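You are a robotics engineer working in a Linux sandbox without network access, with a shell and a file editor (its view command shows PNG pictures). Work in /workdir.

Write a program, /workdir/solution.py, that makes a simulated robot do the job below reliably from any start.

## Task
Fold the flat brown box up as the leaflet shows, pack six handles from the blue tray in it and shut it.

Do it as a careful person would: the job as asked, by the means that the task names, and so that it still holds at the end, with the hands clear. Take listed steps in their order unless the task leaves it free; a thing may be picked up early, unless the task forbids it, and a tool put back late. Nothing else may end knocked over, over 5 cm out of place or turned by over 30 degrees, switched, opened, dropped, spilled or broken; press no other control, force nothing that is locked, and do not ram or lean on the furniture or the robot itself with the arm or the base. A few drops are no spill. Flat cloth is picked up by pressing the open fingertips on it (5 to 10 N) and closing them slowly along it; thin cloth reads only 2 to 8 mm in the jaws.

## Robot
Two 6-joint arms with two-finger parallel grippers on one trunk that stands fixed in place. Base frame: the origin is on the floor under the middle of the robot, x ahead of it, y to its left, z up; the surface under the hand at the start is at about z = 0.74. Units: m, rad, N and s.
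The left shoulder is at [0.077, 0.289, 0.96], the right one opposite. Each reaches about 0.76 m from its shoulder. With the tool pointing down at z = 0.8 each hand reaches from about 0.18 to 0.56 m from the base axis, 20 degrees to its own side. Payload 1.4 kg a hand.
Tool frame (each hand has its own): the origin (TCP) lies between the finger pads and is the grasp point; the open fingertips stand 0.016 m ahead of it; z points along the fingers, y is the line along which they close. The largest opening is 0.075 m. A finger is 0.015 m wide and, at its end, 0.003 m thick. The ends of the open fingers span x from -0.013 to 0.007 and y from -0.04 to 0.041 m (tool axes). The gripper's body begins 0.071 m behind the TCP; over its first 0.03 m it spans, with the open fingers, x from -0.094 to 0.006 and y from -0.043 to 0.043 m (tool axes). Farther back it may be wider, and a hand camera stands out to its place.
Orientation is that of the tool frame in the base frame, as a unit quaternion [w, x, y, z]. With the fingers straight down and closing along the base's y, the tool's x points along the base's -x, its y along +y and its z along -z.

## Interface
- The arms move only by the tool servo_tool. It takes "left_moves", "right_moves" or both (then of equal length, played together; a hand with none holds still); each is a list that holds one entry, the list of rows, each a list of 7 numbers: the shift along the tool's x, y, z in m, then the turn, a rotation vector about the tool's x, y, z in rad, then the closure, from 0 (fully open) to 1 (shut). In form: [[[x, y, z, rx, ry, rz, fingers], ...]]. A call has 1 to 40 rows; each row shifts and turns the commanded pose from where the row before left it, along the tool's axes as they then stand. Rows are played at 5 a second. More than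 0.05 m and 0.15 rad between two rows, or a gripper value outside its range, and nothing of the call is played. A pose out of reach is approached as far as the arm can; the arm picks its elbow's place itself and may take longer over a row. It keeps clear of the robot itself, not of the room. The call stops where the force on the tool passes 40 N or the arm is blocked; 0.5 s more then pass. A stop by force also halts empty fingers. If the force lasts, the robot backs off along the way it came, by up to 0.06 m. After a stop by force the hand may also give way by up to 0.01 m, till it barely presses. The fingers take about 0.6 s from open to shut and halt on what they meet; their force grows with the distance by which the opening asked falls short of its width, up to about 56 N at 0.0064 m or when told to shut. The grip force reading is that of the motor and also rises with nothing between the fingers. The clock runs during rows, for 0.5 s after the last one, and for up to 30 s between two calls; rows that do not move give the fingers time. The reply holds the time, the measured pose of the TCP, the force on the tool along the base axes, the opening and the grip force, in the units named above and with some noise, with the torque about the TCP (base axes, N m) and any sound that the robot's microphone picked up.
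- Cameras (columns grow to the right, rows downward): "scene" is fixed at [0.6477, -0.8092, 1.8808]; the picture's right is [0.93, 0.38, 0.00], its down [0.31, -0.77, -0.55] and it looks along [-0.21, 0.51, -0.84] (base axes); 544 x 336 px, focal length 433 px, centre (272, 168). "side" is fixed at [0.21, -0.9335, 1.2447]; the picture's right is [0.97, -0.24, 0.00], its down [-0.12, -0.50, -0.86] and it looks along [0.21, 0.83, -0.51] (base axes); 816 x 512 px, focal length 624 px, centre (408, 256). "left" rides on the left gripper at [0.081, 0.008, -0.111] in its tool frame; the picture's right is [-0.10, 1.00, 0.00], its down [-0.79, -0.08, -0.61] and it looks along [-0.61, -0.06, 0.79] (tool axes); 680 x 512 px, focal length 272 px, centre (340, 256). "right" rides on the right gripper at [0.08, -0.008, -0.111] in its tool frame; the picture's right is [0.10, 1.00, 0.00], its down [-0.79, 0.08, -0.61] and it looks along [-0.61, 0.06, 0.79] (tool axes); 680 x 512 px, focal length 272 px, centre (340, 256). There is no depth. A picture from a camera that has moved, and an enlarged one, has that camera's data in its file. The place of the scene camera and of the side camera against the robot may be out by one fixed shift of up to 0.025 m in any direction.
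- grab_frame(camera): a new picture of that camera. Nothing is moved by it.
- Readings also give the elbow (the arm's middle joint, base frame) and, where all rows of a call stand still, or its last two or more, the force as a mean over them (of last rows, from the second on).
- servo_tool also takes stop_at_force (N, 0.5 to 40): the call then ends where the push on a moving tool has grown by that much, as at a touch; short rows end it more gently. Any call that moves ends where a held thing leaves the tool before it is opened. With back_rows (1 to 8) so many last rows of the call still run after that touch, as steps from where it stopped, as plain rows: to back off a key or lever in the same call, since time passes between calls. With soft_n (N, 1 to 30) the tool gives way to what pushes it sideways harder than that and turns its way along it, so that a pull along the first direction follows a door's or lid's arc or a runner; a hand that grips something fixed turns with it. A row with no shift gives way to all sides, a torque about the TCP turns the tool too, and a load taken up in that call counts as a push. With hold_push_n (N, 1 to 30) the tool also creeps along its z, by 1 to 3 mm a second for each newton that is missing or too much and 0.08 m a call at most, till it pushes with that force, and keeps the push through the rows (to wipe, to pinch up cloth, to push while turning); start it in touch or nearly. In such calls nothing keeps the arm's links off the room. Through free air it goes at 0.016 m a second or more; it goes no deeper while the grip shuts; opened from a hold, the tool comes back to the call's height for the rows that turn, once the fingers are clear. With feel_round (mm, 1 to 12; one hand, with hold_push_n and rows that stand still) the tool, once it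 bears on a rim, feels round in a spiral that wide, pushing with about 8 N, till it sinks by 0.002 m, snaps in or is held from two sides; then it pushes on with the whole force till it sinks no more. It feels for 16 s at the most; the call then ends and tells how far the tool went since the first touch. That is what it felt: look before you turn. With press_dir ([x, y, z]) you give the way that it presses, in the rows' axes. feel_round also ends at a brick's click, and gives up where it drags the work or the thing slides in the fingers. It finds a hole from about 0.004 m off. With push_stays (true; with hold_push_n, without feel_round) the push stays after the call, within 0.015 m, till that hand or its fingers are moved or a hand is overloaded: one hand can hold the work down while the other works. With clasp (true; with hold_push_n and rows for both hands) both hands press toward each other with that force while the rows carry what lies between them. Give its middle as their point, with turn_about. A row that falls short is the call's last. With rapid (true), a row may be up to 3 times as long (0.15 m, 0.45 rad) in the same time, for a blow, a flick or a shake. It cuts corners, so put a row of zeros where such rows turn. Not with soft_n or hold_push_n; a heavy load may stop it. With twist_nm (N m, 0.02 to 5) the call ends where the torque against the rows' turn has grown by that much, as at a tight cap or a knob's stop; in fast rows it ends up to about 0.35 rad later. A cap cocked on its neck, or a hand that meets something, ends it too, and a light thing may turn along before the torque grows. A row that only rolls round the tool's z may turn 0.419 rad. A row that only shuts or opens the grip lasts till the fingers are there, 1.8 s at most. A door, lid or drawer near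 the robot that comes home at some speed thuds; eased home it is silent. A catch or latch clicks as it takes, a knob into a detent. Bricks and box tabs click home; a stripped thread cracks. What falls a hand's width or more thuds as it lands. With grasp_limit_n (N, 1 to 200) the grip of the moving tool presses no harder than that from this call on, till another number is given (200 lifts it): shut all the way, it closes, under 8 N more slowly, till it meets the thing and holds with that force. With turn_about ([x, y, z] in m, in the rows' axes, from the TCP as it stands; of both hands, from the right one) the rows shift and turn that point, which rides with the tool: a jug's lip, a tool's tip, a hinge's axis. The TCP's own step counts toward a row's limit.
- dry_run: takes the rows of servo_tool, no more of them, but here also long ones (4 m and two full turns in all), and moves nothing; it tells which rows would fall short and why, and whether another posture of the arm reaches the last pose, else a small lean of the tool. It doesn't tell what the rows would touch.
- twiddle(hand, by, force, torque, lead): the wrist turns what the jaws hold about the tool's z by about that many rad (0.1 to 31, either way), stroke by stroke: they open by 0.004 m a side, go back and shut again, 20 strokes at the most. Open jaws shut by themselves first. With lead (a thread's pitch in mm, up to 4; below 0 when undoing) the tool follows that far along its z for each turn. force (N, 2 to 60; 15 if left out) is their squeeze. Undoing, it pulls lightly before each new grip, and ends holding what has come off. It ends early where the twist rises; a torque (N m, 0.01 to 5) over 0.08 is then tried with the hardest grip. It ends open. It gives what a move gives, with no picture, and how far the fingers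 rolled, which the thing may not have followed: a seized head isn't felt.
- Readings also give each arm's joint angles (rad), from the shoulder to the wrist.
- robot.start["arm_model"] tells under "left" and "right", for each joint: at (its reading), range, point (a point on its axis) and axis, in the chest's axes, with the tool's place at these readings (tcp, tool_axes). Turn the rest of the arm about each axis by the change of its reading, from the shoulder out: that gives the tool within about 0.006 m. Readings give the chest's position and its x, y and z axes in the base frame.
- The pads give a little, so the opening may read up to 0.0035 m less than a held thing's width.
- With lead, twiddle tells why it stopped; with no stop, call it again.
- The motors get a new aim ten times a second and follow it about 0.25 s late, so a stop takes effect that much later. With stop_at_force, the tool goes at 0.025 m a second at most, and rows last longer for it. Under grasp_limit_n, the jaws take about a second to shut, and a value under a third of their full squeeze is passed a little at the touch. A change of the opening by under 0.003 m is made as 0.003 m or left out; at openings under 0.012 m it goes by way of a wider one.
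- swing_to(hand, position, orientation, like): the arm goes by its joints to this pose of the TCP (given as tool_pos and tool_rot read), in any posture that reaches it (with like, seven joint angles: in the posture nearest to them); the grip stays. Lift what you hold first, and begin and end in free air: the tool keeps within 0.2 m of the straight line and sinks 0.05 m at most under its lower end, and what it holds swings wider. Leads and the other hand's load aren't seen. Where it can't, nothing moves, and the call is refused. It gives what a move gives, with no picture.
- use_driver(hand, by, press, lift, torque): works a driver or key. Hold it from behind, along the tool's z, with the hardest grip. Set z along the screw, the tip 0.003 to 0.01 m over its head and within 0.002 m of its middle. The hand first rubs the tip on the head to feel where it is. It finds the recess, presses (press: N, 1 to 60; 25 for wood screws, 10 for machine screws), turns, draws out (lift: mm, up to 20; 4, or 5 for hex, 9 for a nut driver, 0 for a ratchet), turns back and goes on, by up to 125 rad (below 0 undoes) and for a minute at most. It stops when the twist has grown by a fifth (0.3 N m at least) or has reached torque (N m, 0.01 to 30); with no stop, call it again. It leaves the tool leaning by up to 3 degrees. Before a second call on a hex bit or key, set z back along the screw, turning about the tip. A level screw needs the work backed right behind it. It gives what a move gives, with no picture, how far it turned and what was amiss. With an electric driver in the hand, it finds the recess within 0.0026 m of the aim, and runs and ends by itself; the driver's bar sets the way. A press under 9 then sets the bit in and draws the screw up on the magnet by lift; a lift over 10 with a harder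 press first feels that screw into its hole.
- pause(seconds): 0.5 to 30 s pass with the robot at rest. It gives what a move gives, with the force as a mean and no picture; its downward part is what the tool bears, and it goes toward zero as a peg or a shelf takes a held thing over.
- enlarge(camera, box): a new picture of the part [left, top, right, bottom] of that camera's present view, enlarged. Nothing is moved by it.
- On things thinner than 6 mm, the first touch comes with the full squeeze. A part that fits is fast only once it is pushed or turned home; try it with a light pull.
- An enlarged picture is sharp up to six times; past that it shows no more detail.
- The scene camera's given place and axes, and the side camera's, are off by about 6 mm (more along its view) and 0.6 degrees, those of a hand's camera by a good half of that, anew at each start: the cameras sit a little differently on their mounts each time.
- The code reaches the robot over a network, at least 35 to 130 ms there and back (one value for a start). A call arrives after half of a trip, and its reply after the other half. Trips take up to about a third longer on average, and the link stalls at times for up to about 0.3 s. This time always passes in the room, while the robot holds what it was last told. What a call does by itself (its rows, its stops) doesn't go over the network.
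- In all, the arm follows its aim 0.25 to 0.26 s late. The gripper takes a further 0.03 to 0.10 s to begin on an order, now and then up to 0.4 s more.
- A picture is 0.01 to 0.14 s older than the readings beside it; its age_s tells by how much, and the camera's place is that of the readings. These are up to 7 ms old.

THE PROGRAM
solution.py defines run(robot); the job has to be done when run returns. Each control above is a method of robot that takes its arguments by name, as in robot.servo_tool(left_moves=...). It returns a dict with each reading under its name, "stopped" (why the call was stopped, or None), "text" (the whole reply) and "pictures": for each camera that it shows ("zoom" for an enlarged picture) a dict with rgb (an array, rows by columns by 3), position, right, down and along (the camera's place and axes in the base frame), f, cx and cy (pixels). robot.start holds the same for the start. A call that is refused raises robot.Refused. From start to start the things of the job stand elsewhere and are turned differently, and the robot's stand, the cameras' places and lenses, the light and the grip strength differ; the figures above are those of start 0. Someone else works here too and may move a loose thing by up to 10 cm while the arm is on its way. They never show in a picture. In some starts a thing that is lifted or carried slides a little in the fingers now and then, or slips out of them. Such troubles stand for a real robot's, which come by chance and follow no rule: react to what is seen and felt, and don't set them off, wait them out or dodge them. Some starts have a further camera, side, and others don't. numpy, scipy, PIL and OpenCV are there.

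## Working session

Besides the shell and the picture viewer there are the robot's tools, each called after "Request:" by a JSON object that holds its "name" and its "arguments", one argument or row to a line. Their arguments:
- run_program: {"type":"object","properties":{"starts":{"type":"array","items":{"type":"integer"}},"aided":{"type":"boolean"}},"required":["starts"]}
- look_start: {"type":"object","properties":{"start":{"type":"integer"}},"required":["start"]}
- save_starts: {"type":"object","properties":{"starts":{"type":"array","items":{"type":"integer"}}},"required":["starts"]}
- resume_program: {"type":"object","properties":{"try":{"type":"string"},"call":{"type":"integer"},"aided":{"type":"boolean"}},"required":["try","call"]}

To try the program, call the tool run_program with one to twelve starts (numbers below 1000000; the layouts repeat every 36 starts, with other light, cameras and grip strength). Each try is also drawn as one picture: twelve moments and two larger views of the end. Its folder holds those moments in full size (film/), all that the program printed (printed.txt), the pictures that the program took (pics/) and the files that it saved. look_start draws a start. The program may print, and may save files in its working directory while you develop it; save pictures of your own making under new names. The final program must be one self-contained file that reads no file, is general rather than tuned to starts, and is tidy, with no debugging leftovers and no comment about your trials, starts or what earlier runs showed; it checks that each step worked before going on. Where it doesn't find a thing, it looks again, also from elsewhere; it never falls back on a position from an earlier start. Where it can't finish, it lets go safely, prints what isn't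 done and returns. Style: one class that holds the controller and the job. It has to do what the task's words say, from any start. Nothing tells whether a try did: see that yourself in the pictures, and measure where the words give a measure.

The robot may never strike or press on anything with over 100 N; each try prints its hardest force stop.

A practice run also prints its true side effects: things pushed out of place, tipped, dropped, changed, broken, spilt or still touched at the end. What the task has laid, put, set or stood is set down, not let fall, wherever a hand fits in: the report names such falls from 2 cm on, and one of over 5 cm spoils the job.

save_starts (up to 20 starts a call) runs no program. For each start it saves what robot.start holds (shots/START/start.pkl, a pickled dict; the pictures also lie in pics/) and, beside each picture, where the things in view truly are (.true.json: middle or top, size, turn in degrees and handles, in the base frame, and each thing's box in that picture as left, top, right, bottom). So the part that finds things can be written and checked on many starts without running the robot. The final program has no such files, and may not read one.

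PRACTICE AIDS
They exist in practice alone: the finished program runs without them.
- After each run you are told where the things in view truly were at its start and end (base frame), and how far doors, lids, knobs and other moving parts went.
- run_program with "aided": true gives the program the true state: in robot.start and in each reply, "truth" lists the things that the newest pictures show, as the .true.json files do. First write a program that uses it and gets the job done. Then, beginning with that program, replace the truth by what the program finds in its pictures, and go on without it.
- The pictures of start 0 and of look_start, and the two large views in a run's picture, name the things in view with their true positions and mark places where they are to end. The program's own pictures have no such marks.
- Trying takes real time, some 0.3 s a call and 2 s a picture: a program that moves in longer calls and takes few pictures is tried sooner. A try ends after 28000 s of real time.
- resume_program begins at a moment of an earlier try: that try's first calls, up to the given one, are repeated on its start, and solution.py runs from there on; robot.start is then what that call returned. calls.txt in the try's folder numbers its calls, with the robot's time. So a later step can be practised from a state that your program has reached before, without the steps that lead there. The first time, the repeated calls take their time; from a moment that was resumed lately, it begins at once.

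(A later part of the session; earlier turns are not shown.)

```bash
        return [self.reach('left', 'front', (10,), leans, keys), self.hold_reach('right', ('near side', 'far side'), (0, 25, -25), (0, -8, 8))]

    def push_front(self, stance, front, rim, inner, short, roll, force):
        """One step with the shut fingers behind the inner wall."""
        total = rad(front + rim + inner)
        place = self.fingers_at('front', stance, *behind((48.2, 6.8, 45), (front, rim, inner), short, roll), roll)
        self.follow('left', *place, force * A([0, -np.sin(total), np.cos(total)]))

    def raise_front(self, later):
        """The right hand tips the box, so that the left one gets under the front wall and can stand it up."""
        pushing, holding = self.front_reaches(((115, 8, -42), (87, 7, -42), (0, 73, -36)), (0, -12, 12))
        self.arrange([pushing, holding], later, swept=[(u, 200) for u in (-30, -10, 10)])
        stance = self.choose(pushing, ('front', 'rim', 'inner'), fixed=1)
        at = lambda x, z, roll=-42: self.fingers_at('front', stance, x, z, roll)[0]
        self.hold(holding, pushing.poses(stance))
        self.approach('left', raised(at(115, 8), 40), 0)
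        self.look('left')
        self.settle('left', at(115, 8))
        self.go('right', self.aim('right', turn_about(mm(0, -330, 0), [rad(4), 0, 0]) @ self.grasp['right']), rest=1)
        self.go('left', *[self.aim('left', at(x, 7)) for x in (100, 87)])
        self.press_on('right', self.grasp['right'], [0, 0, -19])
        for front in (18, 28, 42, 58, 74, 88):
            self.push_front(stance, front, 9, 7, np.interp(front, [18, 60], [15, 25]), np.interp(front, [20, 90], [-42, -36]), 1.5)
        self.note('st', 'left')
        self.go('left', *[self.aim('left', at(x, z)) for x, z in ((20, 72), (55, 62), (85, 75), (90, 110))], rest=1)
        self.let_go('right')
        self.angles['front'] = 49
        self.look('left', ['front', 'rim', 'inner'])
        self.note('off', 'left')

    def roll_reaches(self):
        return self.front_reaches(((60, 70, -40), (-15, 73, -36, 40), (-31, 40, -22, 38), (-28, 16, 0, 30), (-8, 15, 0, 10)),
                                  (0, -12, 12, -22, 22))

    def roll_front(self, later):
        """Stands the front wall up, rolls the inner wall over the ears and squeezes its tabs into their slots."""
        rolling, holding = self.roll_reaches()
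        self.arrange([rolling, holding], later, swept=[(u, 100) for u in (-30, -10, 10)])
        stance = self.choose(rolling, ('front', 'rim', 'inner', 'far front ear', 'near front ear'))
        jaws = lambda x, z, roll, outer: self.fingers_at('front', stance, x, z, roll, (outer - x) / np.cos(rad(roll)))
        self.hold(holding, rolling.poses(stance))
        front, rim, inner = (self.angles[name] for name in ('front', 'rim', 'inner'))
        curled = rim + inner > 70
        x, z = behind((48.2, 6.8, 45), (front, rim, inner), 25, -40)
        tip, _, width = jaws(-12, 62, -20, 52) if curled else jaws(x + 14, z - 2, -40, x + 14)
        self.approach('left', pose(mm(0, 0 if curled else 20, 40)) @ tip, width)
        self.look('left')
        self.press_on('right', self.grasp['right'], [0, 0, -19])
        self.settle('left', tip)
        if curled:
            for key, inward in (((-20, 58, -22, 36), 1.5), ((-27, 55, -26, 20), 2.5), ((-31, 52, -29, 9), 3.5)):
                self.follow('left', *jaws(*key), A([0, -inward, -1]), grasp_limit_n=50)
        else:
            for angle in (*np.arange(front + 6, 84, 15), 90):
                self.push_front(stance, angle, max(rim, 9), max(inner, 7), 25, np.interp(angle, [20, 90], [-42, -36]), 1.5)
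            for _ in range(2):
                self.push_front(stance, 90, max(rim, 25), max(inner, 10), 23, -36, 5.5)
        for x, z, roll, outer, inward, down in ROLL_OVER[4 * curled:]:
            self.follow('left', *jaws(x, z, roll, outer), A([0, -inward, -down]), 7, grasp_limit_n=50)
        self.note('st', 'left')
        self.follow('left', *jaws(-18.6, 15, 0, 1.4), A([0, -5, -3]), 3, grasp_limit_n=50)
        for width in (15, 12, 9, 13, 8):
            self.grip('left', width, grasp_limit_n=200)
            self.note('clamp', 'left', width)
        self.note('st', 'left')
        self.let_go('left')
        self.let_go('right')
        self.angles.update(front=90, rim=87, inner=93)
        self.look('left', ['front', 'rim', 'inner'])
        self.note('off', 'left')

    # ------------------------------------------------------------ the lid

    def push_lid(self, stance, length, back, lid, short, roll, force):
        """One step with the shut fingers behind the lid, short of a point that lies this far along it."""
        if np.isscalar(force):
            force = force * A([0, np.sin(rad(back + lid)), np.cos(rad(back + lid))])
        self.follow('right', *self.fingers_at('back', stance, *behind((48.2, length), (back, lid), short, roll), roll), A(force))

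    def lid_reaches(self):
        return [self.reach('right', 'back', (0,), (0, -12, 12), ((220, 8, -42), (85, 110, -62), (55, 30, -62), (2, 42, -42), (-45, 52, -42))),
                self.hold_reach('left', ('front',), (0,), (0, -12, 12))]

    def raise_lid(self, later):
        """The left hand tips the box, so that the right one gets under the lid and can fold it up with the back wall."""
        pushing, holding = self.lid_reaches()
        self.arrange([pushing, holding], later, swept=[(0, -305), (0, 95)])
        stance = self.choose(pushing, [NAMES[k] for k in carried_by('back')], fixed=1)
        at = lambda x, z, roll=-42: self.fingers_at('back', stance, x, z, roll)
        self.approach('right', raised(at(220, 8)[0], 50), 0)
        self.look('right')
        self.hold(holding)
        self.settle('right', at(220, 8)[0])
        self.go('left', self.aim('left', raised(turn_about(mm(0, 78, 0), [-rad(7), 0, 0]) @ self.grasp['left'], 1)), rest=1)
        self.go('right', *[self.aim('right', at(x, 7)[0]) for x in (205, 190, 174)])
        self.press_on('left', self.grasp['left'], [0, -2, -18])
        for step in ((8, 8, 20, -42, 1), (14, 14, 24, -46, 1), (18, 24, 30, -52, 1), (20, 36, 36, -58, 1), (22, 48, 44, -62, 1),
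                     (20, 54, 65, -62, 1), (18, 56, 85, -62, 1.8), (16, 56, 105, -62, 2.5), (16, 52, 124, -62, 3)):
            self.push_lid(stance, 143.7, *step)
        self.note('st', 'right')
        for x, z, roll, inward, up in ((47, 34, -60, 3, 1.5), (40, 38, -58, 4, 1.5), (31, 40, -54, 4.5, 1), (21, 40, -50, 5, 0.5),
                                       (11, 39, -46, 5, 0), (1, 38, -42, 5, 0), (1, 38, -42, 5, 0)):
            self.follow('right', *at(x, z, roll), A([0, inward, up]))
        self.note('st', 'right')
        self.go('right', *[self.aim('right', at(x, z, -50)[0]) for x, z in ((20, 40), (55, 42), (110, 60), (170, 90), (215, 120))])
        self.let_go('left')
        self.angles.update(back=38, lid=10)
        self.look('left', ['back', 'lid'])
        self.park('right')
        self.note('off', 'left')

    def shut_reaches(self):
        return [self.reach('right', 'back', (0,), (0, -12, 12), ((190, 90, -62), (70, 45, -62), (2, 92, -45), (-45, 52, -42))),
                self.reach('left', 'front', (0,), (0, -12, 12, -22, 22), ((-5, 53, -42), (24, 57, -20), (-12, 57, -20), (-28, 51, -25)))]

    def shut_lid(self):
        """The right hand folds the lid down, while the left one holds the box and then tucks the flap in."""
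        pushing, tucking = self.shut_reaches()
        self.arrange([pushing, tucking])
        stance = self.choose(pushing, [NAMES[k] for k in carried_by('back')], fixed=1)
        side = self.choose(tucking, NAMES, pushing.poses(stance))
        rim = lambda x, z, roll: self.fingers_at('front', side, x, z, roll)
        behind_lid = lambda x, z: self.aim('right', self.fingers_at('back', stance, x, z, -62)[0])
        self.approach('left', raised(rim(-4, 53, -42)[0], 45), 0)
        self.look('left')
        self.settle('left', rim(-4, 62, -42)[0])
        self.press_on('left', rim(-4, 53, -42)[0], [0, 0, -14])
        self.note('pinned', 'left')
        back, lid = self.angles['back'], self.angles['lid']
        self.approach('right', self.fingers_at('back', stance, 200, 90, -62)[0], 0)
        x, z = behind((48.2, 45), (back, lid), 0, -100)
        self.go('right', behind_lid(x + 70, z - 12), behind_lid(x + 30, z - 10), behind_lid(x + 8, z - 3), rest=1)
        for b, l, force in ((45, 9, 0.7), (57, 11, 1.2), (69, 14, 1.7), (80, 18, 2.2), (88, 24, 2.5), (89, 38, 3), (89, 52, 3.2)):
            if b > back:
                self.push_lid(stance, 45, b, max(l, lid + (b - back) / 4), 0, np.interp(b, [45, 80], [-62, -45]), force)
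        for l in (61, 67):
            self.push_lid(stance, 45, 89, l, 0, -42, [0, 1.8, -2.8])
        self.note('st', 'right')
        self.go('left', *[self.aim('left', rim(*key)[0]) for key in ((-2, 57, -42), (28, 58, -42), (28, 58, -20))], rest=1)
        for x, inward in ((14, 1), (3, 2), (-6, 3), (-11, 3.5), (-11, 3.5)):
            self.follow('left', *rim(x, 57, -20), A([0, -inward, 0]), 2)
            self.push_lid(stance, 45, 89, 68, 0, -42, [0, 1.5 + inward / 2, -3 - inward * 0.7])
            self.note('st', 'left')
        for l, down in ((78, 8), (88, 11)):
            self.push_lid(stance, 45, 90, l, 0, -42, [0, 2, -down])
            self.note('st', 'right')
        self.go('left', *[self.aim('left', rim(*key)[0]) for key in ((0, 60, -20), (20, 70, -25), (15, 110, -25))], rest=1)
        self.push_lid(stance, 45, 90, 90, 0, -42, [0, 0, -8])
        self.note('st', 'right')
        self.go('left', *[self.aim('left', rim(-28, z, -25)[0]) for z in (105, 85, 72)])
        self.press_on('left', rim(-28, 51, -25)[0], [0, 0, -9])
        self.go('right', self.aim('right', raised(self.tip('right'), 8)), self.aim('right', pose(mm(0, -110, 70)) @ self.tip('right')))
        self.lift_off('left', 110)
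        self.doubt(5, 2)
        self.angles.update(back=88, lid=90, flap=88)
        self.look('left', ['back', 'lid', 'flap'])
        self.park('right')
        self.note('off', 'left')

    # ------------------------------------------------------------ the handles

    def over_handle(self, centre, heading, pitch):
        """The tip pose (box frame) that holds a handle at this place and heading (base frame)."""
        R = rot(UP * heading) @ rot([0, -rad(pitch), 0]) @ axes(-UP, [-1, 0, 0])
        return inv(self.B) @ pose(centre, R) @ pose([0, 0, 0.004])

    def pick_reach(self, hand, handle):
        ways = [(handle[3] + np.pi * k, turn, pitch) for k in (-1, 0, 1) for turn in (0, -12, 12) for pitch in (0, 12, 24, 35, 43)]
        tip = lambda way: self.over_handle(handle[:3], way[0] + rad(way[1]), way[2])
        return Reach(hand, ways, lambda way: [tip(way), raised(tip(way), 55)], lambda way: way[2] / 400 + abs(way[1]) / 300)

    def put_reach(self, hand, slot, pitches):
        tip = lambda pitch: self.over_handle(move(self.B, mm(*slot, 17.5)), self.state[-1], pitch)
        return Reach(hand, pitches, lambda pitch: [tip(pitch), raised(tip(pitch), 60)], lambda pitch: abs(pitch - pitches[0]) / 200)

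    def pack_handle(self, handle, slot):
        """Takes a handle and lays it down at its place in the box. Gives the hand that did it."""
        pitches = lambda pitch: [pitch] + [p for p in (pitch - 12, pitch + 12) if -1 < p < 37]
        plans = []
        for hand in HANDS:
            reach = self.pick_reach(hand, handle)
            for pitch in (0, 12, 24, 35, 43):
                take = self.rate(reach._replace(options=[way for way in reach.options if way[2] == pitch]))
                put = self.rate(self.put_reach(hand, slot, pitches(pitch)))
                plans.append((take[0] + put[0] + 0.03 * (hand == 'left'), hand, take[1], put[1], take[2:], put[2:]))
        _, hand, way, pitch, *rooms = max(plans, key=lambda plan: plan[0])
        self.note('plan', None, hand, np.round(handle, 3), slot, way[1:], pitch, np.round(rooms, 3).ravel())
        self.park(HANDS[hand == 'left'])
        grasp = lambda: self.over_handle(handle[:3], way[0] + rad(way[1]), way[2])
        self.approach(hand, raised(grasp(), 55) @ pose(mm(0, 0, -15)), 60)
        near = [found for found in self.see_handles(hand) if norm(found[:2] - handle[:2]) < 0.03]
        if not near:
            return hand
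        turn = (near[0][3] - handle[3] + np.pi / 2) % np.pi - np.pi / 2
        handle, way = near[0], (way[0] + turn, *way[1:])
        inside = (abs(move(inv(self.B), handle[:3])[:2]) < [0.085, 0.075]).all()
        self.grip(hand, 38 if inside else 56)
        self.settle(hand, raised(grasp(), 26))
        self.settle(hand, grasp())
        self.grip(hand, 0, grasp_limit_n=25)
        self.note('took', hand)
        holding = lambda: 22 < self.gap(hand) < 33
        if holding():
            lay = self.put_reach(hand, slot, [pitch]).poses
            self.lift_off(hand, 30)
            self.approach(hand, lay(pitch)[1], 0, TABLE + 0.085)
            self.look(hand)
        if holding():
            self.settle(hand, raised(lay(pitch)[0], 34))
            self.go(hand, *[self.aim(hand, raised(lay(pitch)[0], z)) for z in (24, 15, 8, 4, 0, -3)], rest=1)
            self.note('put', hand)
        self.grip(hand, 34, rest=1)
        self.lift_off(hand, 60)
        return hand

    def pack(self):
        hand, loose = 'left', []
        for _ in range(16):
            stowed, astray = self.contents(hand)
            if len(stowed) >= 6:
                return
            loose = loose or self.search_handles()
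            slot = max(SLOTS, key=lambda slot: min([0.028] + [norm(move(self.B, mm(*slot, 0))[:2] - found[:2]) for found in stowed]))
            self.arrange([self.put_reach('left', slot, (0, 12, 24, 35))], self.shut_reaches())
            hand = self.pack_handle(astray[0] if astray else loose.pop(0), slot)
            self.note('save')
        raise Unfinished('not all six handles are in the box')

    # ------------------------------------------------------------ the job

    def repeat(self, failure, tries, done, step, *arguments):
        """Does a step until it shows as done; where the box is not as expected, lets go and looks for it first."""
        while not done():
            tries -= 1
            if tries < 0:
                raise Unfinished(failure)
            try:
                step(*arguments)
            except Lost:
                self.note('lost', None)
                self.clear()
                self.find_box()
            self.note('save')

    def clear(self):
        """Lets go of the box and takes both hands away."""
        for hand in HANDS:
            if self.tip(hand)[2, 3] < 0.06:
                self.let_go(hand)
        for hand in HANDS:
            self.park(hand)

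    def fold(self):
        ears = [side + end for end in (' front ear', ' back ear') for side in ('far', 'near')]
        up = lambda name, angle=UPRIGHT: lambda: self.angles[name] > angle
        for name in ('far side', 'near side'):
            self.repeat('the %s wall does not stay up' % name, 10, up(name), self.stroke, name, 167,
                        [self.stroke_reach('near side')] + [self.ear_reach(ear) for ear in ears])
        for k, name in enumerate(ears):
            self.repeat('the %s does not stay in' % name, 5, up(name, 87), self.twist_ear, name, [self.ear_reach(ear) for ear in ears[k + 1:]])
        wings = [self.stroke_reach(name) for name in ('far wing', 'near wing')]
        self.repeat('the front wall is not raised', 4, up('front', 30), self.raise_front, self.roll_reaches())
        self.repeat('the front wall is not locked', 5, up('front', 80), self.roll_front, wings + self.lid_reaches())
        self.park('left')
        for name in ('far wing', 'near wing'):
            self.repeat('the %s does not stay up' % name, 10, up(name), self.stroke, name, 167, wings + self.lid_reaches())
        self.repeat('the flap is not creased', 5, up('flap', 42), self.stroke, 'flap', 105, self.lid_reaches())
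        self.repeat('the back wall is not raised', 4, up('back', 25), self.raise_lid, self.shut_reaches())

    def shut(self):
        self.repeat('the lid is not shut', 5, lambda: self.angles['back'] + self.angles['lid'] > 173, self.shut_lid)
E
python3 - <<'E'
s=open('/workdir/src/c_ctl.py').read()
s=s.replace("UPRIGHT = 87.5\n","""UPRIGHT = 87.5
FLAPS = {'far side': (48, 40), 'near side': (48, 40), 'far wing': (39.3, 15), 'near wing': (39.3, 15), 'flap': (38, 30)}
# Rolling the inner wall over: the inner fingertip's x and z, the roll, the outer one's x, and the push inward and down.
ROLL_OVER = ((-15, 73, -36, 18, 5, 3), (-22, 69, -36, 18, 4.5, 4), (-26, 63, -35, 16, 4, 5.5), (-29, 56, -33, 12, 3.5, 6.5),
             (-31, 48, -29, 8, 3, 8), (-31, 40, -22, 5, 3, 8.5), (-31, 32, -15, 4, 3, 8.5), (-30, 25, -8, 3, 3, 8),
             (-28, 18, -2, 2, 3, 7), (-26, 16, 0, 2, 4, 5))
SLOTS = [(u, v) for u in (35, -35) for v in (-39, 35, -2)]
""")
open('/workdir/src/c_ctl.py','w').write(s)
E
cat > src/x_dev.py <<'E'


import os, pickle, builtins, time, traceback
np.set_printoptions(precision=4, suppress=True, linewidth=200)
_log = open('log.txt', 'w')
def log(*a): builtins.print(*a, file=_log, flush=True)
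TN = {'front wall':'front','wall top':'rim','inner wall':'inner','back wall':'back','lid':'lid','lid flap':'flap','left side':'far side','right side':'near side','left front ear':'far front ear','right front ear':'near front ear','left back ear':'far back ear','right back ear':'near back ear','left lid wing':'far wing','right lid wing':'near wing'}
NT = {v: k for k, v in TN.items()}
short = lambda k: ''.join(w[0] for w in k.split()) if ' ' in k else k
class Spy:
    def __init__(s, robot): s.r = robot; s.start = robot.start; s.Refused = robot.Refused; s.things = {}; s.handles = []; s.fresh = set(); s.n = 0; s.take(robot.start)
    def take(s, r):
        for t in r.get('truth') or []: s.things[t['name'].replace('flat brown box', 'B').strip()] = t
        fresh = {t['name'].replace('flat brown box', 'B').strip() for t in r.get('truth') or []}
        if 'B lid' in fresh and 'B back wall' not in fresh and 'B' in s.things and s.things['B']['tilt'] < 2:
            p = move(inv(place_pose(s.place())), s.things['B lid']['pivot'])
            s.things['B back wall'] = dict(now=round(float(deg(np.arctan2(p[2] - 0.0012, -p[1] - 0.0765))), 1))
        if fresh: s.fresh = fresh
        if r.get('truth'): s.handles = [t for t in r['truth'] if t['name'] == 'handle']
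        odd = [l for l in r.get('text','').split('\n') if not l.startswith(('left_','right_','clock','chest')) and 'joints allow' not in l and 'stops so far' not in l and l.strip()]
        if odd and 'left_tool_pos' in r and s.n: log('   NOTE', s.n, ' | '.join(odd)[:170])
        return r
    def __getattr__(s, name):
        def call(**kw):
            r = getattr(s.r, name)(**kw); s.n += 1
            return s.take(r)
        return call
    def angles(s): return {n: s.things.get('B '+k, {}).get('now', 0.) for k, n in TN.items()}
    def place(s): b = s.things['B']; return A([b['centre'][0], b['centre'][1], rad(b['yaw'] % 360 - 180)])
class Dev(BoxPacker):
    shots = (); quiet = (); cam = 'scene'; size = 0.35; dump = True
    def __init__(s, robot):
        spy = Spy(robot); resumed = spy.start.get('clock', 1) > 0
        if 'left_tool_pos' not in spy.start: spy.start = spy.pause(seconds=0.5)
        super().__init__(spy); s.cams = {}; s.shown = {}; s.resumed = resumed; s.t0 = time.time()
        if resumed:
            d = pickle.load(open(open('/workdir/dev/resume.txt').read().strip(), 'rb')); spy.things = d.pop('things') | spy.things; spy.n += d.pop('n')
            for k, v in d.items(): setattr(s, k, v)
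    KEEP = 'command width trim local angles mount state cover grasp extra free table_edge'.split()
    def save(s):
        pickle.dump({k: getattr(s, k) for k in s.KEEP if hasattr(s, k)} | dict(things=s.robot.things, n=s.robot.n), open('ck_%d.pkl' % s.robot.n, 'wb'))
        log('-- ck', s.robot.n, 'real %.0f' % (time.time() - s.t0))
    def see(s, P=(0, 0, 20), size=None, cam=None):
        size, cam = size or s.size, cam or s.cam
        if cam not in s.cams: s.cams[cam] = s.robot.start.get('pictures', {}).get(cam) or s.robot.grab_frame(camera=cam)['pictures'][cam]
        c = s.cams[cam]; P = move(s.B, A(P) / 1000); u, v = pixels(c, camera_pose(c), P); w = size * c['f'] / ((P - c['position']) @ c['along']) / 2
        H, W = c['rgb'].shape[:2]; hh = w * H / W; u = np.clip(u, w, W - w); v = np.clip(v, hh, H - hh)
        s.robot.enlarge(camera=cam, box=[int(b) for b in (u - w, v - hh, u + w, v + hh)])
    def note(s, tag, hand=None, *words):
        if tag == 'save': return s.save()
        if tag == 'survey': cv2.imwrite('map_%d.png' % s.robot.n, np.clip(128 + s.free[::-1, ::-1] * 3000, 0, 255) * (s.free[::-1, ::-1] > 0))
        if tag in s.quiet: return
        if tag == 'choose' or hand not in HANDS: return log('  ', tag, hand or '', *words)
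        if tag in s.shots: s.see(s.tip(hand)[:3, 3] * 1000)
        T = s.tip(hand); w = s.gap(hand); e = T[:3, 1] * w / 2; p = T[:3, 3] * 1000; r = lambda v: ' '.join('%.0f' % a for a in v)
        F = s.B[:3, :3].T @ A(s.reading[hand + '_wrist_force'])
        log('%-7s' % tag, hand[0], '#%d' % s.robot.n, *words, '[%s|%s]' % (r(p - e), r(p + e)) if w > 1 else '[%s]' % r(p), 'F', r(F), 'gap %.1f g %.0f' % (w, s.reading[hand + '_grasp_force']) if w > 1 else '',
            s.truth() if tag in s.shots or tag == 'off' else '')
    def truth(s):
        if 'B' not in s.robot.things: return ''
        p = s.robot.place(); now = s.robot.angles(); old, s.shown = s.shown, {k: v if abs(v - s.shown.get(k, 0)) > 1.5 else s.shown.get(k, 0) for k, v in now.items()}
        return 'box %.0f %.0f %.0f t%.0f ' % (p[0] * 1000, p[1] * 1000, deg(p[2]), s.robot.things['B']['tilt']) + ' '.join('%s=%.0f' % (short(k), v) for k, v in now.items() if abs(v - old.get(k, 0)) > 1.5)
    def record(s, kind, hand, view, **more):
        if s.dump: pickle.dump(dict(kind=kind, hand=hand, picture={k: view[k] for k in 'position right down along f cx cy'.split()}, png=cv2.imencode('.png', view['rgb'])[1], reading={k: v for k, v in s.reading.items() if k not in ('pictures', 'truth')},
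                    mount=s.mount, state=s.state, cover=s.cover, angles=s.angles, things=s.robot.things, fresh=s.robot.fresh, handles=s.robot.handles, **more), open('look_%04d.pkl' % s.robot.n, 'wb'))
def guard(f):
    def run(robot):
        try: f(robot)
        except Unfinished as e: log('UNFINISHED', e)
        except Exception: log(traceback.format_exc())
    return run
class Aided(Dev):
    def look(s, hand, hinges=(), rough=False):
        view = s.picture(hand)
        if 'B' not in s.robot.fresh or any('B ' + NT[h] not in s.robot.fresh for h in hinges):
            fresh = s.robot.fresh; s.robot.grab_frame(camera='scene'); s.robot.fresh |= fresh
        s.record('look', hand, view, hinges=hinges, rough=rough); p = s.robot.place()
        far = norm(p[:2] - s.state[-3:-1])
        if far > 0.012 or abs(p[2] - s.state[-1]) > 0.05: s.doubt(10, 4); log('   jump', np.round((p - s.state[-3:]) * [1000, 1000, 57])); s.state[-3:] = p
        if far > 0.03: raise Lost
        f = s.fit(hand, view, s.state[-3:], s.robot.angles(), {n: 1.0 for n in HINGES}, (30, 20, 12, 8, 5, 3, 3) if rough else (12, 8, 5, 3, 3))
        if f is None or f['share'] < 0.6: log('   BAD LOOK', f and f['share']); s.angles = s.robot.angles(); return
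        s.accept(hand, f)
    def find_box(s):
        s.robot.grab_frame(camera='scene'); s.doubt(5, 2); s.state[-3:] = s.robot.place(); s.angles = s.robot.angles()
        s.approach('right', pose(mm(0, 0, 150), axes(-UP, [-1, 0, 0])), 75); s.look('right', rough=True)
    def known(s): return [A([*t['centre'], rad((t['yaw'] + 180) % 180 - 90)]) for t in s.robot.handles]
    def see_handles(s, hand):
        view = s.picture(hand); s.record('handles', hand, view); off = np.r_[s.state[-3:-1] - s.robot.place()[:2], 0, 0]
        return [h + off for h in s.known()]
    def inside(s, h): return (abs(move(inv(s.B), h[:3])[:2]) < [0.085, 0.075]).all()
    def contents(s, hand):
        s.approach(hand, pose(mm(25, 0, 105), rot([0, -rad(15), 0]) @ axes(-UP, [-1, 0, 0])), 75); s.look(hand)
        H = [h for h in s.see_handles(hand) if s.inside(h)]; log('   inside', *[np.round(np.r_[move(inv(s.B), h[:3]) * 1000, deg(h[3] - s.state[-1])]) for h in H])
        return H, []
    def search_handles(s):
        s.park('right'); s.overlook('left', 0.42, 0.12, 15)
        return sorted([h for h in s.see_handles('left') if not s.inside(h)], key=lambda h: h[0])
    def begin(s):
        s.start_estimate(s.robot.place(), [0.002, 0.002, 0.01]); s.park('left'); s.calibrate(); s.survey(); s.save()
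E
cat > src/e5.py <<'E'
@guard
def run(robot):
    d = Aided(robot); d.shots = ('st',); d.quiet = ('planted', 'shut')
    if not d.resumed: d.begin()
    d.fold(); d.pack(); d.shut(); d.clear(); d.wait(5); d.see(); log('END', d.truth())
E
src/b.sh x_dev.py e5.py
cat > dev/mock.py <<'E'
import sys,os,pickle
os.chdir('/tmp'); exec(open('/workdir/solution.py').read())
log=print
L=pickle.load(open('/workdir/dev/lay.pkl','rb'))
class Fake:
    Refused=Exception
    def __init__(s,i): s.start=pickle.load(open('/workdir/shots/%d/start.pkl'%i,'rb')); s.r=dict(s.start,stopped=None,text=''); s.n=s.rows=0; s.low=2.2
    def servo_tool(s,**k):
        s.n+=1
        for h in HANDS:
            for row in k.get(h+'_moves',[[]])[0]:
                w,x,y,z=s.r[h+'_tool_rot']; T=pose(s.r[h+'_tool_pos'],Rotation.from_quat([x,y,z,w]).as_matrix())@pose(row[:3],rot(row[3:6])); s.rows+=1
                assert norm(row[:3])<=.05 and norm(row[3:6])<=.15
                r=posture(h,T)['room']
                if r<-0.1: s.bad=min(getattr(s,'bad',0),r)
                s.r[h+'_tool_pos']=T[:3,3]; s.r[h+'_tool_rot']=np.roll(Rotation.from_matrix(T[:3,:3]).as_quat(),1); s.r[h+'_finger_gap']=max(s.low,75*(1-row[6]))/1000
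        return dict(s.r)
    def pause(s,**k): return dict(s.r)
class Mock(BoxPacker):
    def note(s,tag,hand=None,*w):
        if getattr(s.robot,'bad',0): print('   OUT',s.step,tag,round(s.robot.bad,2)); s.robot.bad=0
        if tag=='choose':
            r,f=float(w[1].split()[1]),float(w[1].split()[3])
            if r<0.14 or f<3 or V: print('  ',s.step,hand,*w)
        elif tag in('arrange','tight'): print('  ',s.step,tag,*w)
        elif tag=='plan' and (V or w[-1][[0,2]].min()<.14 or w[-1][[1,3]].min()<.001): print('  ',*w)
    def repeat(s,f,t,done,step,*a): s.step=step.__name__+' '+str(a[0] if a and isinstance(a[0],str) else ''); super().repeat(f,t,done,step,*a)
    def stroke(s,name,limit,later): super().stroke(name,limit,later); s.angles[name]=min(90 if limit>120 else 55,s.angles[name]+46)
    def look(s,*a,**k): pass
    def survey(s):
        l=s.l; P=MAP[...,:2].astype(np.float32); free=np.ones(MAP.shape[:2],np.uint8); cell=lambda Q: np.int32(((Q[:,:2]-MAP[0,0,:2])/MAP_STEP)[:,::-1])
        cv2.fillConvexPoly(free,cell(l['tray']),0); free[(MAP[...,0]>l['xmax']+0.012)&(MAP[...,1]<0.02)]=0; free[MAP[...,1]<-0.62]=0
        s.table_edge=l['place'][0]-0.14; s.free=(cv2.distanceTransform(free,2,5)-cv2.distanceTransform(1-free,2,5))*MAP_STEP; s.park('left')
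    def see_handles(s,hand): return s.H
    def contents(s,hand): s.step='pack'; s.robot.low=26; return s.done,[]
    def search_handles(s): return sorted(s.H,key=lambda h:h[0])
    def pack_handle(s,h,slot): s.done.append(np.r_[move(s.B,mm(*slot,17)),0]); return super().pack_handle(h,slot)
V=len(sys.argv)>2
for i in eval(sys.argv[1]):
    r=Fake(i); d=Mock(r); d.l=L[i]; d.step='cal'; d.done=[]; d.H=[np.r_[h[:3],rad(h[3]%180-90)] for h in L[i]['H']]; print(i,np.round(L[i]['place']*[1000,1000,57.3]))
    t=time.time(); d.start_estimate(L[i]['place'],[.002,.002,.01]); d.park('left'); d.calibrate(); d.survey(); d.fold(); d.pack(); r.low=2; d.shut(); d.clear(); print('   calls',r.n,'rows',r.rows,'%.0f s'%(time.time()-t),flush=True)
E
python3 dev/mock.py [5] v 2>&1 | tail -70
```

```text
5 [ 430. -170.    0.]
   stroke far side right (0, 1, 0) room 0.27 free 122
   stroke far side right (0, 1, 0) room 0.27 free 122
   stroke near side right (0, -1, -10) room 0.21 free 47
   stroke near side right (0, -1, -10) room 0.21 free 47
   twist_ear far front ear arrange [ 430. -170.    0.] 0.09 -> [ 400. -210.   10.] 0.27
   twist_ear far front ear right ('far side', 0, 1, 0) room 0.30 free 24
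   twist_ear far front ear right 0 room 0.27 free 136
   twist_ear far front ear left ((-55, 160), (-18, 30), 90) room 0.99 free 12
   twist_ear near front ear right 0 room 0.80 free 54
   twist_ear near front ear left ((55, 160), (0, 33), 135) room 0.75 free 13
   twist_ear far back ear right 0 room 0.40 free 139
   twist_ear far back ear left ((0, 160), (0, 20), 90) room 0.76 free 37
   twist_ear near back ear right 0 room 0.77 free 89
   twist_ear near back ear left ((0, 160), (0, 20), 90) room 0.76 free 34
   raise_front  left (10, 1, 0) room 0.79 free 63
   raise_front  right ('near side', 0, 1, 0) room 0.72 free 11
   roll_front  left (10, -1, -12) room 0.14 free -58
   roll_front  right ('far side', 0, 1, -8) room 0.46 free -1
   roll_front  tight left -2
   stroke far wing right (15, 1, 0) room 0.24 free 67
   stroke far wing right (15, 1, 0) room 0.24 free 67
   stroke near wing right (0, -1, 10) room 0.20 free 51
   stroke near wing right (0, -1, 10) room 0.20 free 51
   stroke flap right (0, -1, 0) room 0.44 free 10
   raise_lid  arrange [ 400. -210.   10.] -0.27 -> [ 380. -140.  -10.] 0.29
   raise_lid  right ('far side', 0, -1, 0) room 0.55 free 21
   raise_lid  right (0, -1, 0) room 0.36 free 35
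   raise_lid  left ('front', 0, 1, -12) room 0.29 free 42
   pack arrange [ 380. -140.  -10.] 0.06 -> [ 370. -120.  -15.] 0.29
   pack right ('far side', 0, -1, 0) room 0.52 free 21
Traceback (most recent call last):
  File "/workdir/dev/mock.py", line 41, in <module>
    t=time.time(); d.start_estimate(L[i]['place'],[.002,.002,.01]); d.park('left'); d.calibrate(); d.survey(); d.fold(); d.pack(); r.low=2; d.shut(); d.clear(); print('   calls',r.n,'rows',r.rows,'%.0f s'%(time.time()-t),flush=True)
                                                                                                                         ~~~~~~^^
  File "<string>", line 1205, in pack
  File "<string>", line 712, in arrange
  File "<string>", line 850, in carry
  File "<string>", line 832, in hold
Lost
```

```bash
cd /workdir; ls; ls src dev; wc -l src/*.py; cat src/a_geo.py
```

```text
__pycache__
dev
pics
runs
shots
solution.py
src
start0
dev:
b.sh
body.pkl
cal.py
col.py
e1.py
e2.py
e3.py
e4.py
e5.py
e6.py
e7.py
e8.py
e9.py
ex.py
f1.py
f2.py
f3.py
f4.py
feas.py
feas2.py
feas3.py
last.sh
lay.pkl
lay.py
layouts.json
lib.py
mock.py
mont.py
off.py
prim.py
reach.py
reach2.py
rig.py
src_old
st_5_ajar.pkl
st_5_closing.pkl
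st_5_ears.pkl
st_5_front.pkl
st_5_leftcal.pkl
st_5_lid45.pkl
st_5_lidfree.pkl
st_5_lidup.pkl
st_5_pinned.pkl
st_5_pressed.pkl
st_5_sides.pkl
st_5_slid.pkl
st_5_under.pkl
st_5_walled.pkl
st_5_wings.pkl
top.py
tru.py
trueB.pkl
util.py
vis.py
vis0.py

src:
a_geo.py
b.sh
b_vis.py
c_ctl.py
d_job.py
e1.py
e2.py
e2_front.py
e3.py
e4.py
e5.py
x_dev.py
  185 src/a_geo.py
  275 src/b_vis.py
  309 src/c_ctl.py
  483 src/d_job.py
   10 src/e1.py
   59 src/e2.py
   59 src/e2_front.py
   23 src/e3.py
   32 src/e4.py
    5 src/e5.py
  100 src/x_dev.py
 1540 total
"""Folds a flat mailer box, packs the six handles from the blue tray into it and shuts it.

Lengths are in metres and hinge angles in degrees, except where a name or a docstring says millimetres.
The box frame has its origin on the table under the middle of the base, u toward the side wall that is
farther from the robot, v toward the front wall and z up.
"""
import collections
import itertools

import cv2
import numpy as np
from scipy.ndimage import map_coordinates
from scipy.spatial.transform import Rotation

A, inv, norm, rad, deg = np.array, np.linalg.inv, np.linalg.norm, np.radians, np.degrees
TABLE = 0.74
UP = A([0, 0, 1.0])


# ---------------------------------------------------------------- geometry

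def mm(*values):
    return A(values, float) / 1000


def unit(vector):
    return A(vector, float) / norm(vector)


def rot(vector):
    return Rotation.from_rotvec(A(vector, float)).as_matrix()


def rotvec(R):
    return Rotation.from_matrix(R).as_rotvec()


def pose(point=(0, 0, 0), R=np.eye(3)):
    T = np.eye(4)
    T[:3, :3], T[:3, 3] = R, point
    return T


def move(T, points):
    return A(points) @ T[:3, :3].T + T[:3, 3]


def turn_about(point, vector):
    R = rot(vector)
    return pose(point - R @ point, R)


def axes(z, x):
    z = unit(z)
    x = unit(A(x, float) - np.dot(x, z) * z)
    return np.c_[x, np.cross(z, x), z]


def raised(T, millimetres):
    return pose(UP * millimetres / 1000) @ T


def difference(T, T0):
    """The shift and the turn that lead from T0 to T, in the axes that both are given in."""
    return np.r_[T[:3, 3] - T0[:3, 3], rotvec(T[:3, :3] @ T0[:3, :3].T)]


def nudged(T, change):
    return pose(T[:3, 3] + change[:3], rot(change[3:]) @ T[:3, :3])


def place_pose(place):
    return pose([place[0], place[1], TABLE], rot(UP * place[2]))


# ---------------------------------------------------------------- the arms

HANDS = ('left', 'right')
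SHOULDER = {'left': A([0.06, 0.3, 0.96]), 'right': A([0.06, -0.3, 0.96])}
UPPER_ARM, FOREARM, FOREARM_BEND = 0.264, 0.2523, 0.2405
WRIST_RANGE = A([1.536, 1.536, 2.059])
STIFFNESS = A([80, 80, 80, 10, 10, 10.0])
TIP = pose([0, 0, 0.016])
PLATE_CORNER = A([0.18, 0.845])


def forward(hand, q):
    """The TCP's pose for the six joint angles."""
    out, across = A([np.cos(q[0]), np.sin(q[0]), 0]), A([-np.sin(q[0]), np.cos(q[0]), 0])
    way = lambda pitch: np.sin(pitch) * out + np.cos(pitch) * UP
    link = way(q[1] + q[2] + q[3])
    wrist = SHOULDER[hand] + 0.02 * out + UPPER_ARM * way(q[1]) + FOREARM * way(q[1] + q[2] - FOREARM_BEND) + 0.074 * link
    z = np.cos(q[4]) * link + np.sin(q[4]) * across
    x = rot(z * q[5]) @ np.cross(across, link)
    return pose(wrist + 0.1665 * z + 0.044 * x, np.c_[x, np.cross(z, x), z])


def joint_angles(hand, T):
    """The joint angles for one or many poses of the TCP, the room left to the limits and the slack in the arm."""
    x, z = T[..., :3, 0], T[..., :3, 2]
    wrist = T[..., :3, 3] - 0.1665 * z - 0.044 * x - SHOULDER[hand]
    heading = np.arctan2(wrist[..., 1], wrist[..., 0])
    out = np.stack([np.cos(heading), np.sin(heading), 0 * heading], -1)
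    dot = lambda a, b: np.sum(a * b, -1)
    pitch = np.arctan2(dot(z, out), z[..., 2]) % (2 * np.pi)
    ahead, above = dot(wrist, out) - 0.02 - 0.074 * np.sin(pitch), wrist[..., 2] - 0.074 * np.cos(pitch)
    span = np.hypot(ahead, above)
    bend = np.arccos(np.clip((span ** 2 - UPPER_ARM ** 2 - FOREARM ** 2) / (2 * UPPER_ARM * FOREARM), -1, 1))
    lift = np.arctan2(ahead, above) - np.arctan2(FOREARM * np.sin(bend), UPPER_ARM + FOREARM * np.cos(bend))
    level = np.cos(pitch)[..., None] * out - np.sin(pitch)[..., None] * UP
    q = np.stack([heading, lift, bend + FOREARM_BEND, pitch - lift - bend - FOREARM_BEND,
                  np.arcsin(np.clip(dot(z, np.cross(UP, out)), -1, 1)), np.arctan2(dot(np.cross(level, x), z), dot(level, x))], -1)
    slack = UPPER_ARM + FOREARM - span
    return q, np.minimum.reduce([(WRIST_RANGE - abs(q[..., 3:])).min(-1), 3.05 - q[..., 2], 8 * slack]), slack


def posture(hand, T):
    """The joint angles for a pose of the TCP, with the joints' places and the Jacobian there."""
    q, room, slack = joint_angles(hand, T)
    out, across = A([np.cos(q[0]), np.sin(q[0]), 0]), A([-np.sin(q[0]), np.cos(q[0]), 0])
    way = lambda pitch: np.sin(pitch) * out + np.cos(pitch) * UP
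    shoulder, link = SHOULDER[hand] + 0.02 * out, way(q[1:4].sum())
    wrist = move(T, [-0.044, 0, -0.1665])
    joints = A([SHOULDER[hand], shoulder, shoulder + UPPER_ARM * way(q[1]), wrist - 0.074 * link, wrist, wrist])
    shafts = A([UP, across, across, across, np.cross(link, across), T[:3, 2]])
    return dict(q=q, J=np.c_[np.cross(shafts, T[:3, 3] - joints), shafts].T, joints=joints, room=float(room), slack=slack)


def eased(hand, T):
    """The pose, leant toward the shoulder about the TCP as far as the arm needs to reach it."""
    for _ in range(30):
        arm = posture(hand, T)
        if arm['slack'] > 0.012:
            break
        T = turn_about(T[:3, 3], -rad(1.5) * arm['J'][3:, 1]) @ T
    return T


# An arm's errors: the offsets of its six joint readings, and a shift of the whole arm.
JOINT_OFFSET = rad([0, -1.7, 2.3, 0, 0, 0])
JOINT_SPREAD = rad([0.5, 0.5, 0.5, 2.5, 2.5, 2.5])
SAG, SAG_LEVER = A([0, 0.09, -0.03, 0.09, 0.09, 0]), A([0, 0.33, 0.2, 0.03, 0, 0])
FINGER_SET = pose(mm(-1.1, -0.3, 0.7))


def sag(T, J):
    """How far each joint bends under the hand's weight, beyond what is usual."""
    weight = np.r_[-UP, np.cross(UP, T[:3, :3] @ [-0.04, 0, -0.1])]
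    return SAG * (J.T @ weight - SAG_LEVER)


def true_tool(hand, reading, errors):
    """Where the TCP is when it is read at this pose."""
    arm = posture(hand, reading)
    return pose(errors[6:]) @ forward(hand, arm['q'] + errors[:6] + sag(reading, arm['J'])) @ FINGER_SET


HAND_BALLS = A([
    (0, 0, 8, 7), (-4, 0, -8, 11), (-14, 0, -2, 6), (-22, 0, -14, 8), (-8, 0, -28, 17), (-32, 0, -32, 11),
    (-12, 0, -50, 25), (-45, 0, -50, 22),
    (-78, 0, -52, 17), (-12, 25, -75, 20), (-12, -25, -75, 20), (-45, 25, -75, 20), (-45, -25, -75, 20),
    (-78, 25, -78, 20), (-78, -25, -78, 20), (-44, 0, -110, 34), (-44, 0, -145, 34), (-44, 0, -178, 34),
    (20, 0, -118, 10), (50, 0, -115, 10), (80, 0, -111, 20)]) / 1000


def arm_balls(hand, T):
    """Balls (x, y, z, radius) that cover the hand and its arm."""
    arm = posture(hand, T)
    _, shoulder, elbow, knuckle, wrist, _ = arm['joints']
    shaft, back = arm['J'][3:, 4], np.cross(unit(knuckle - elbow), arm['J'][3:, 3])
    balls = [[*(wrist + 0.05 * shaft), 0.035], [*(knuckle + 0.045 * shaft + 0.02 * unit(wrist - knuckle)), 0.03],
             [*knuckle, 0.04]]
    balls += [[*(elbow + (knuckle - elbow) * t + back * 0.058 * (1 - t)), 0.035] for t in np.linspace(0, 0.85, 6)]
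    balls += [[*(shoulder + (elbow - shoulder) * t), 0.042] for t in np.linspace(0.4, 1, 4)]
    return np.vstack([np.c_[move(T, HAND_BALLS[:, :3]), HAND_BALLS[:, 3]], balls])


def clearance(balls, others):
    return float((norm(balls[:, None, :3] - others[None, :, :3], axis=2) - balls[:, None, 3] - others[None, :, 3]).min())


def body_clearance(balls):
    """How far the balls stay from the plate that the arms stand on."""
    return float((norm(np.maximum(balls[:, [0, 2]] - PLATE_CORNER, 0), axis=1) - balls[:, 3]).min())
```

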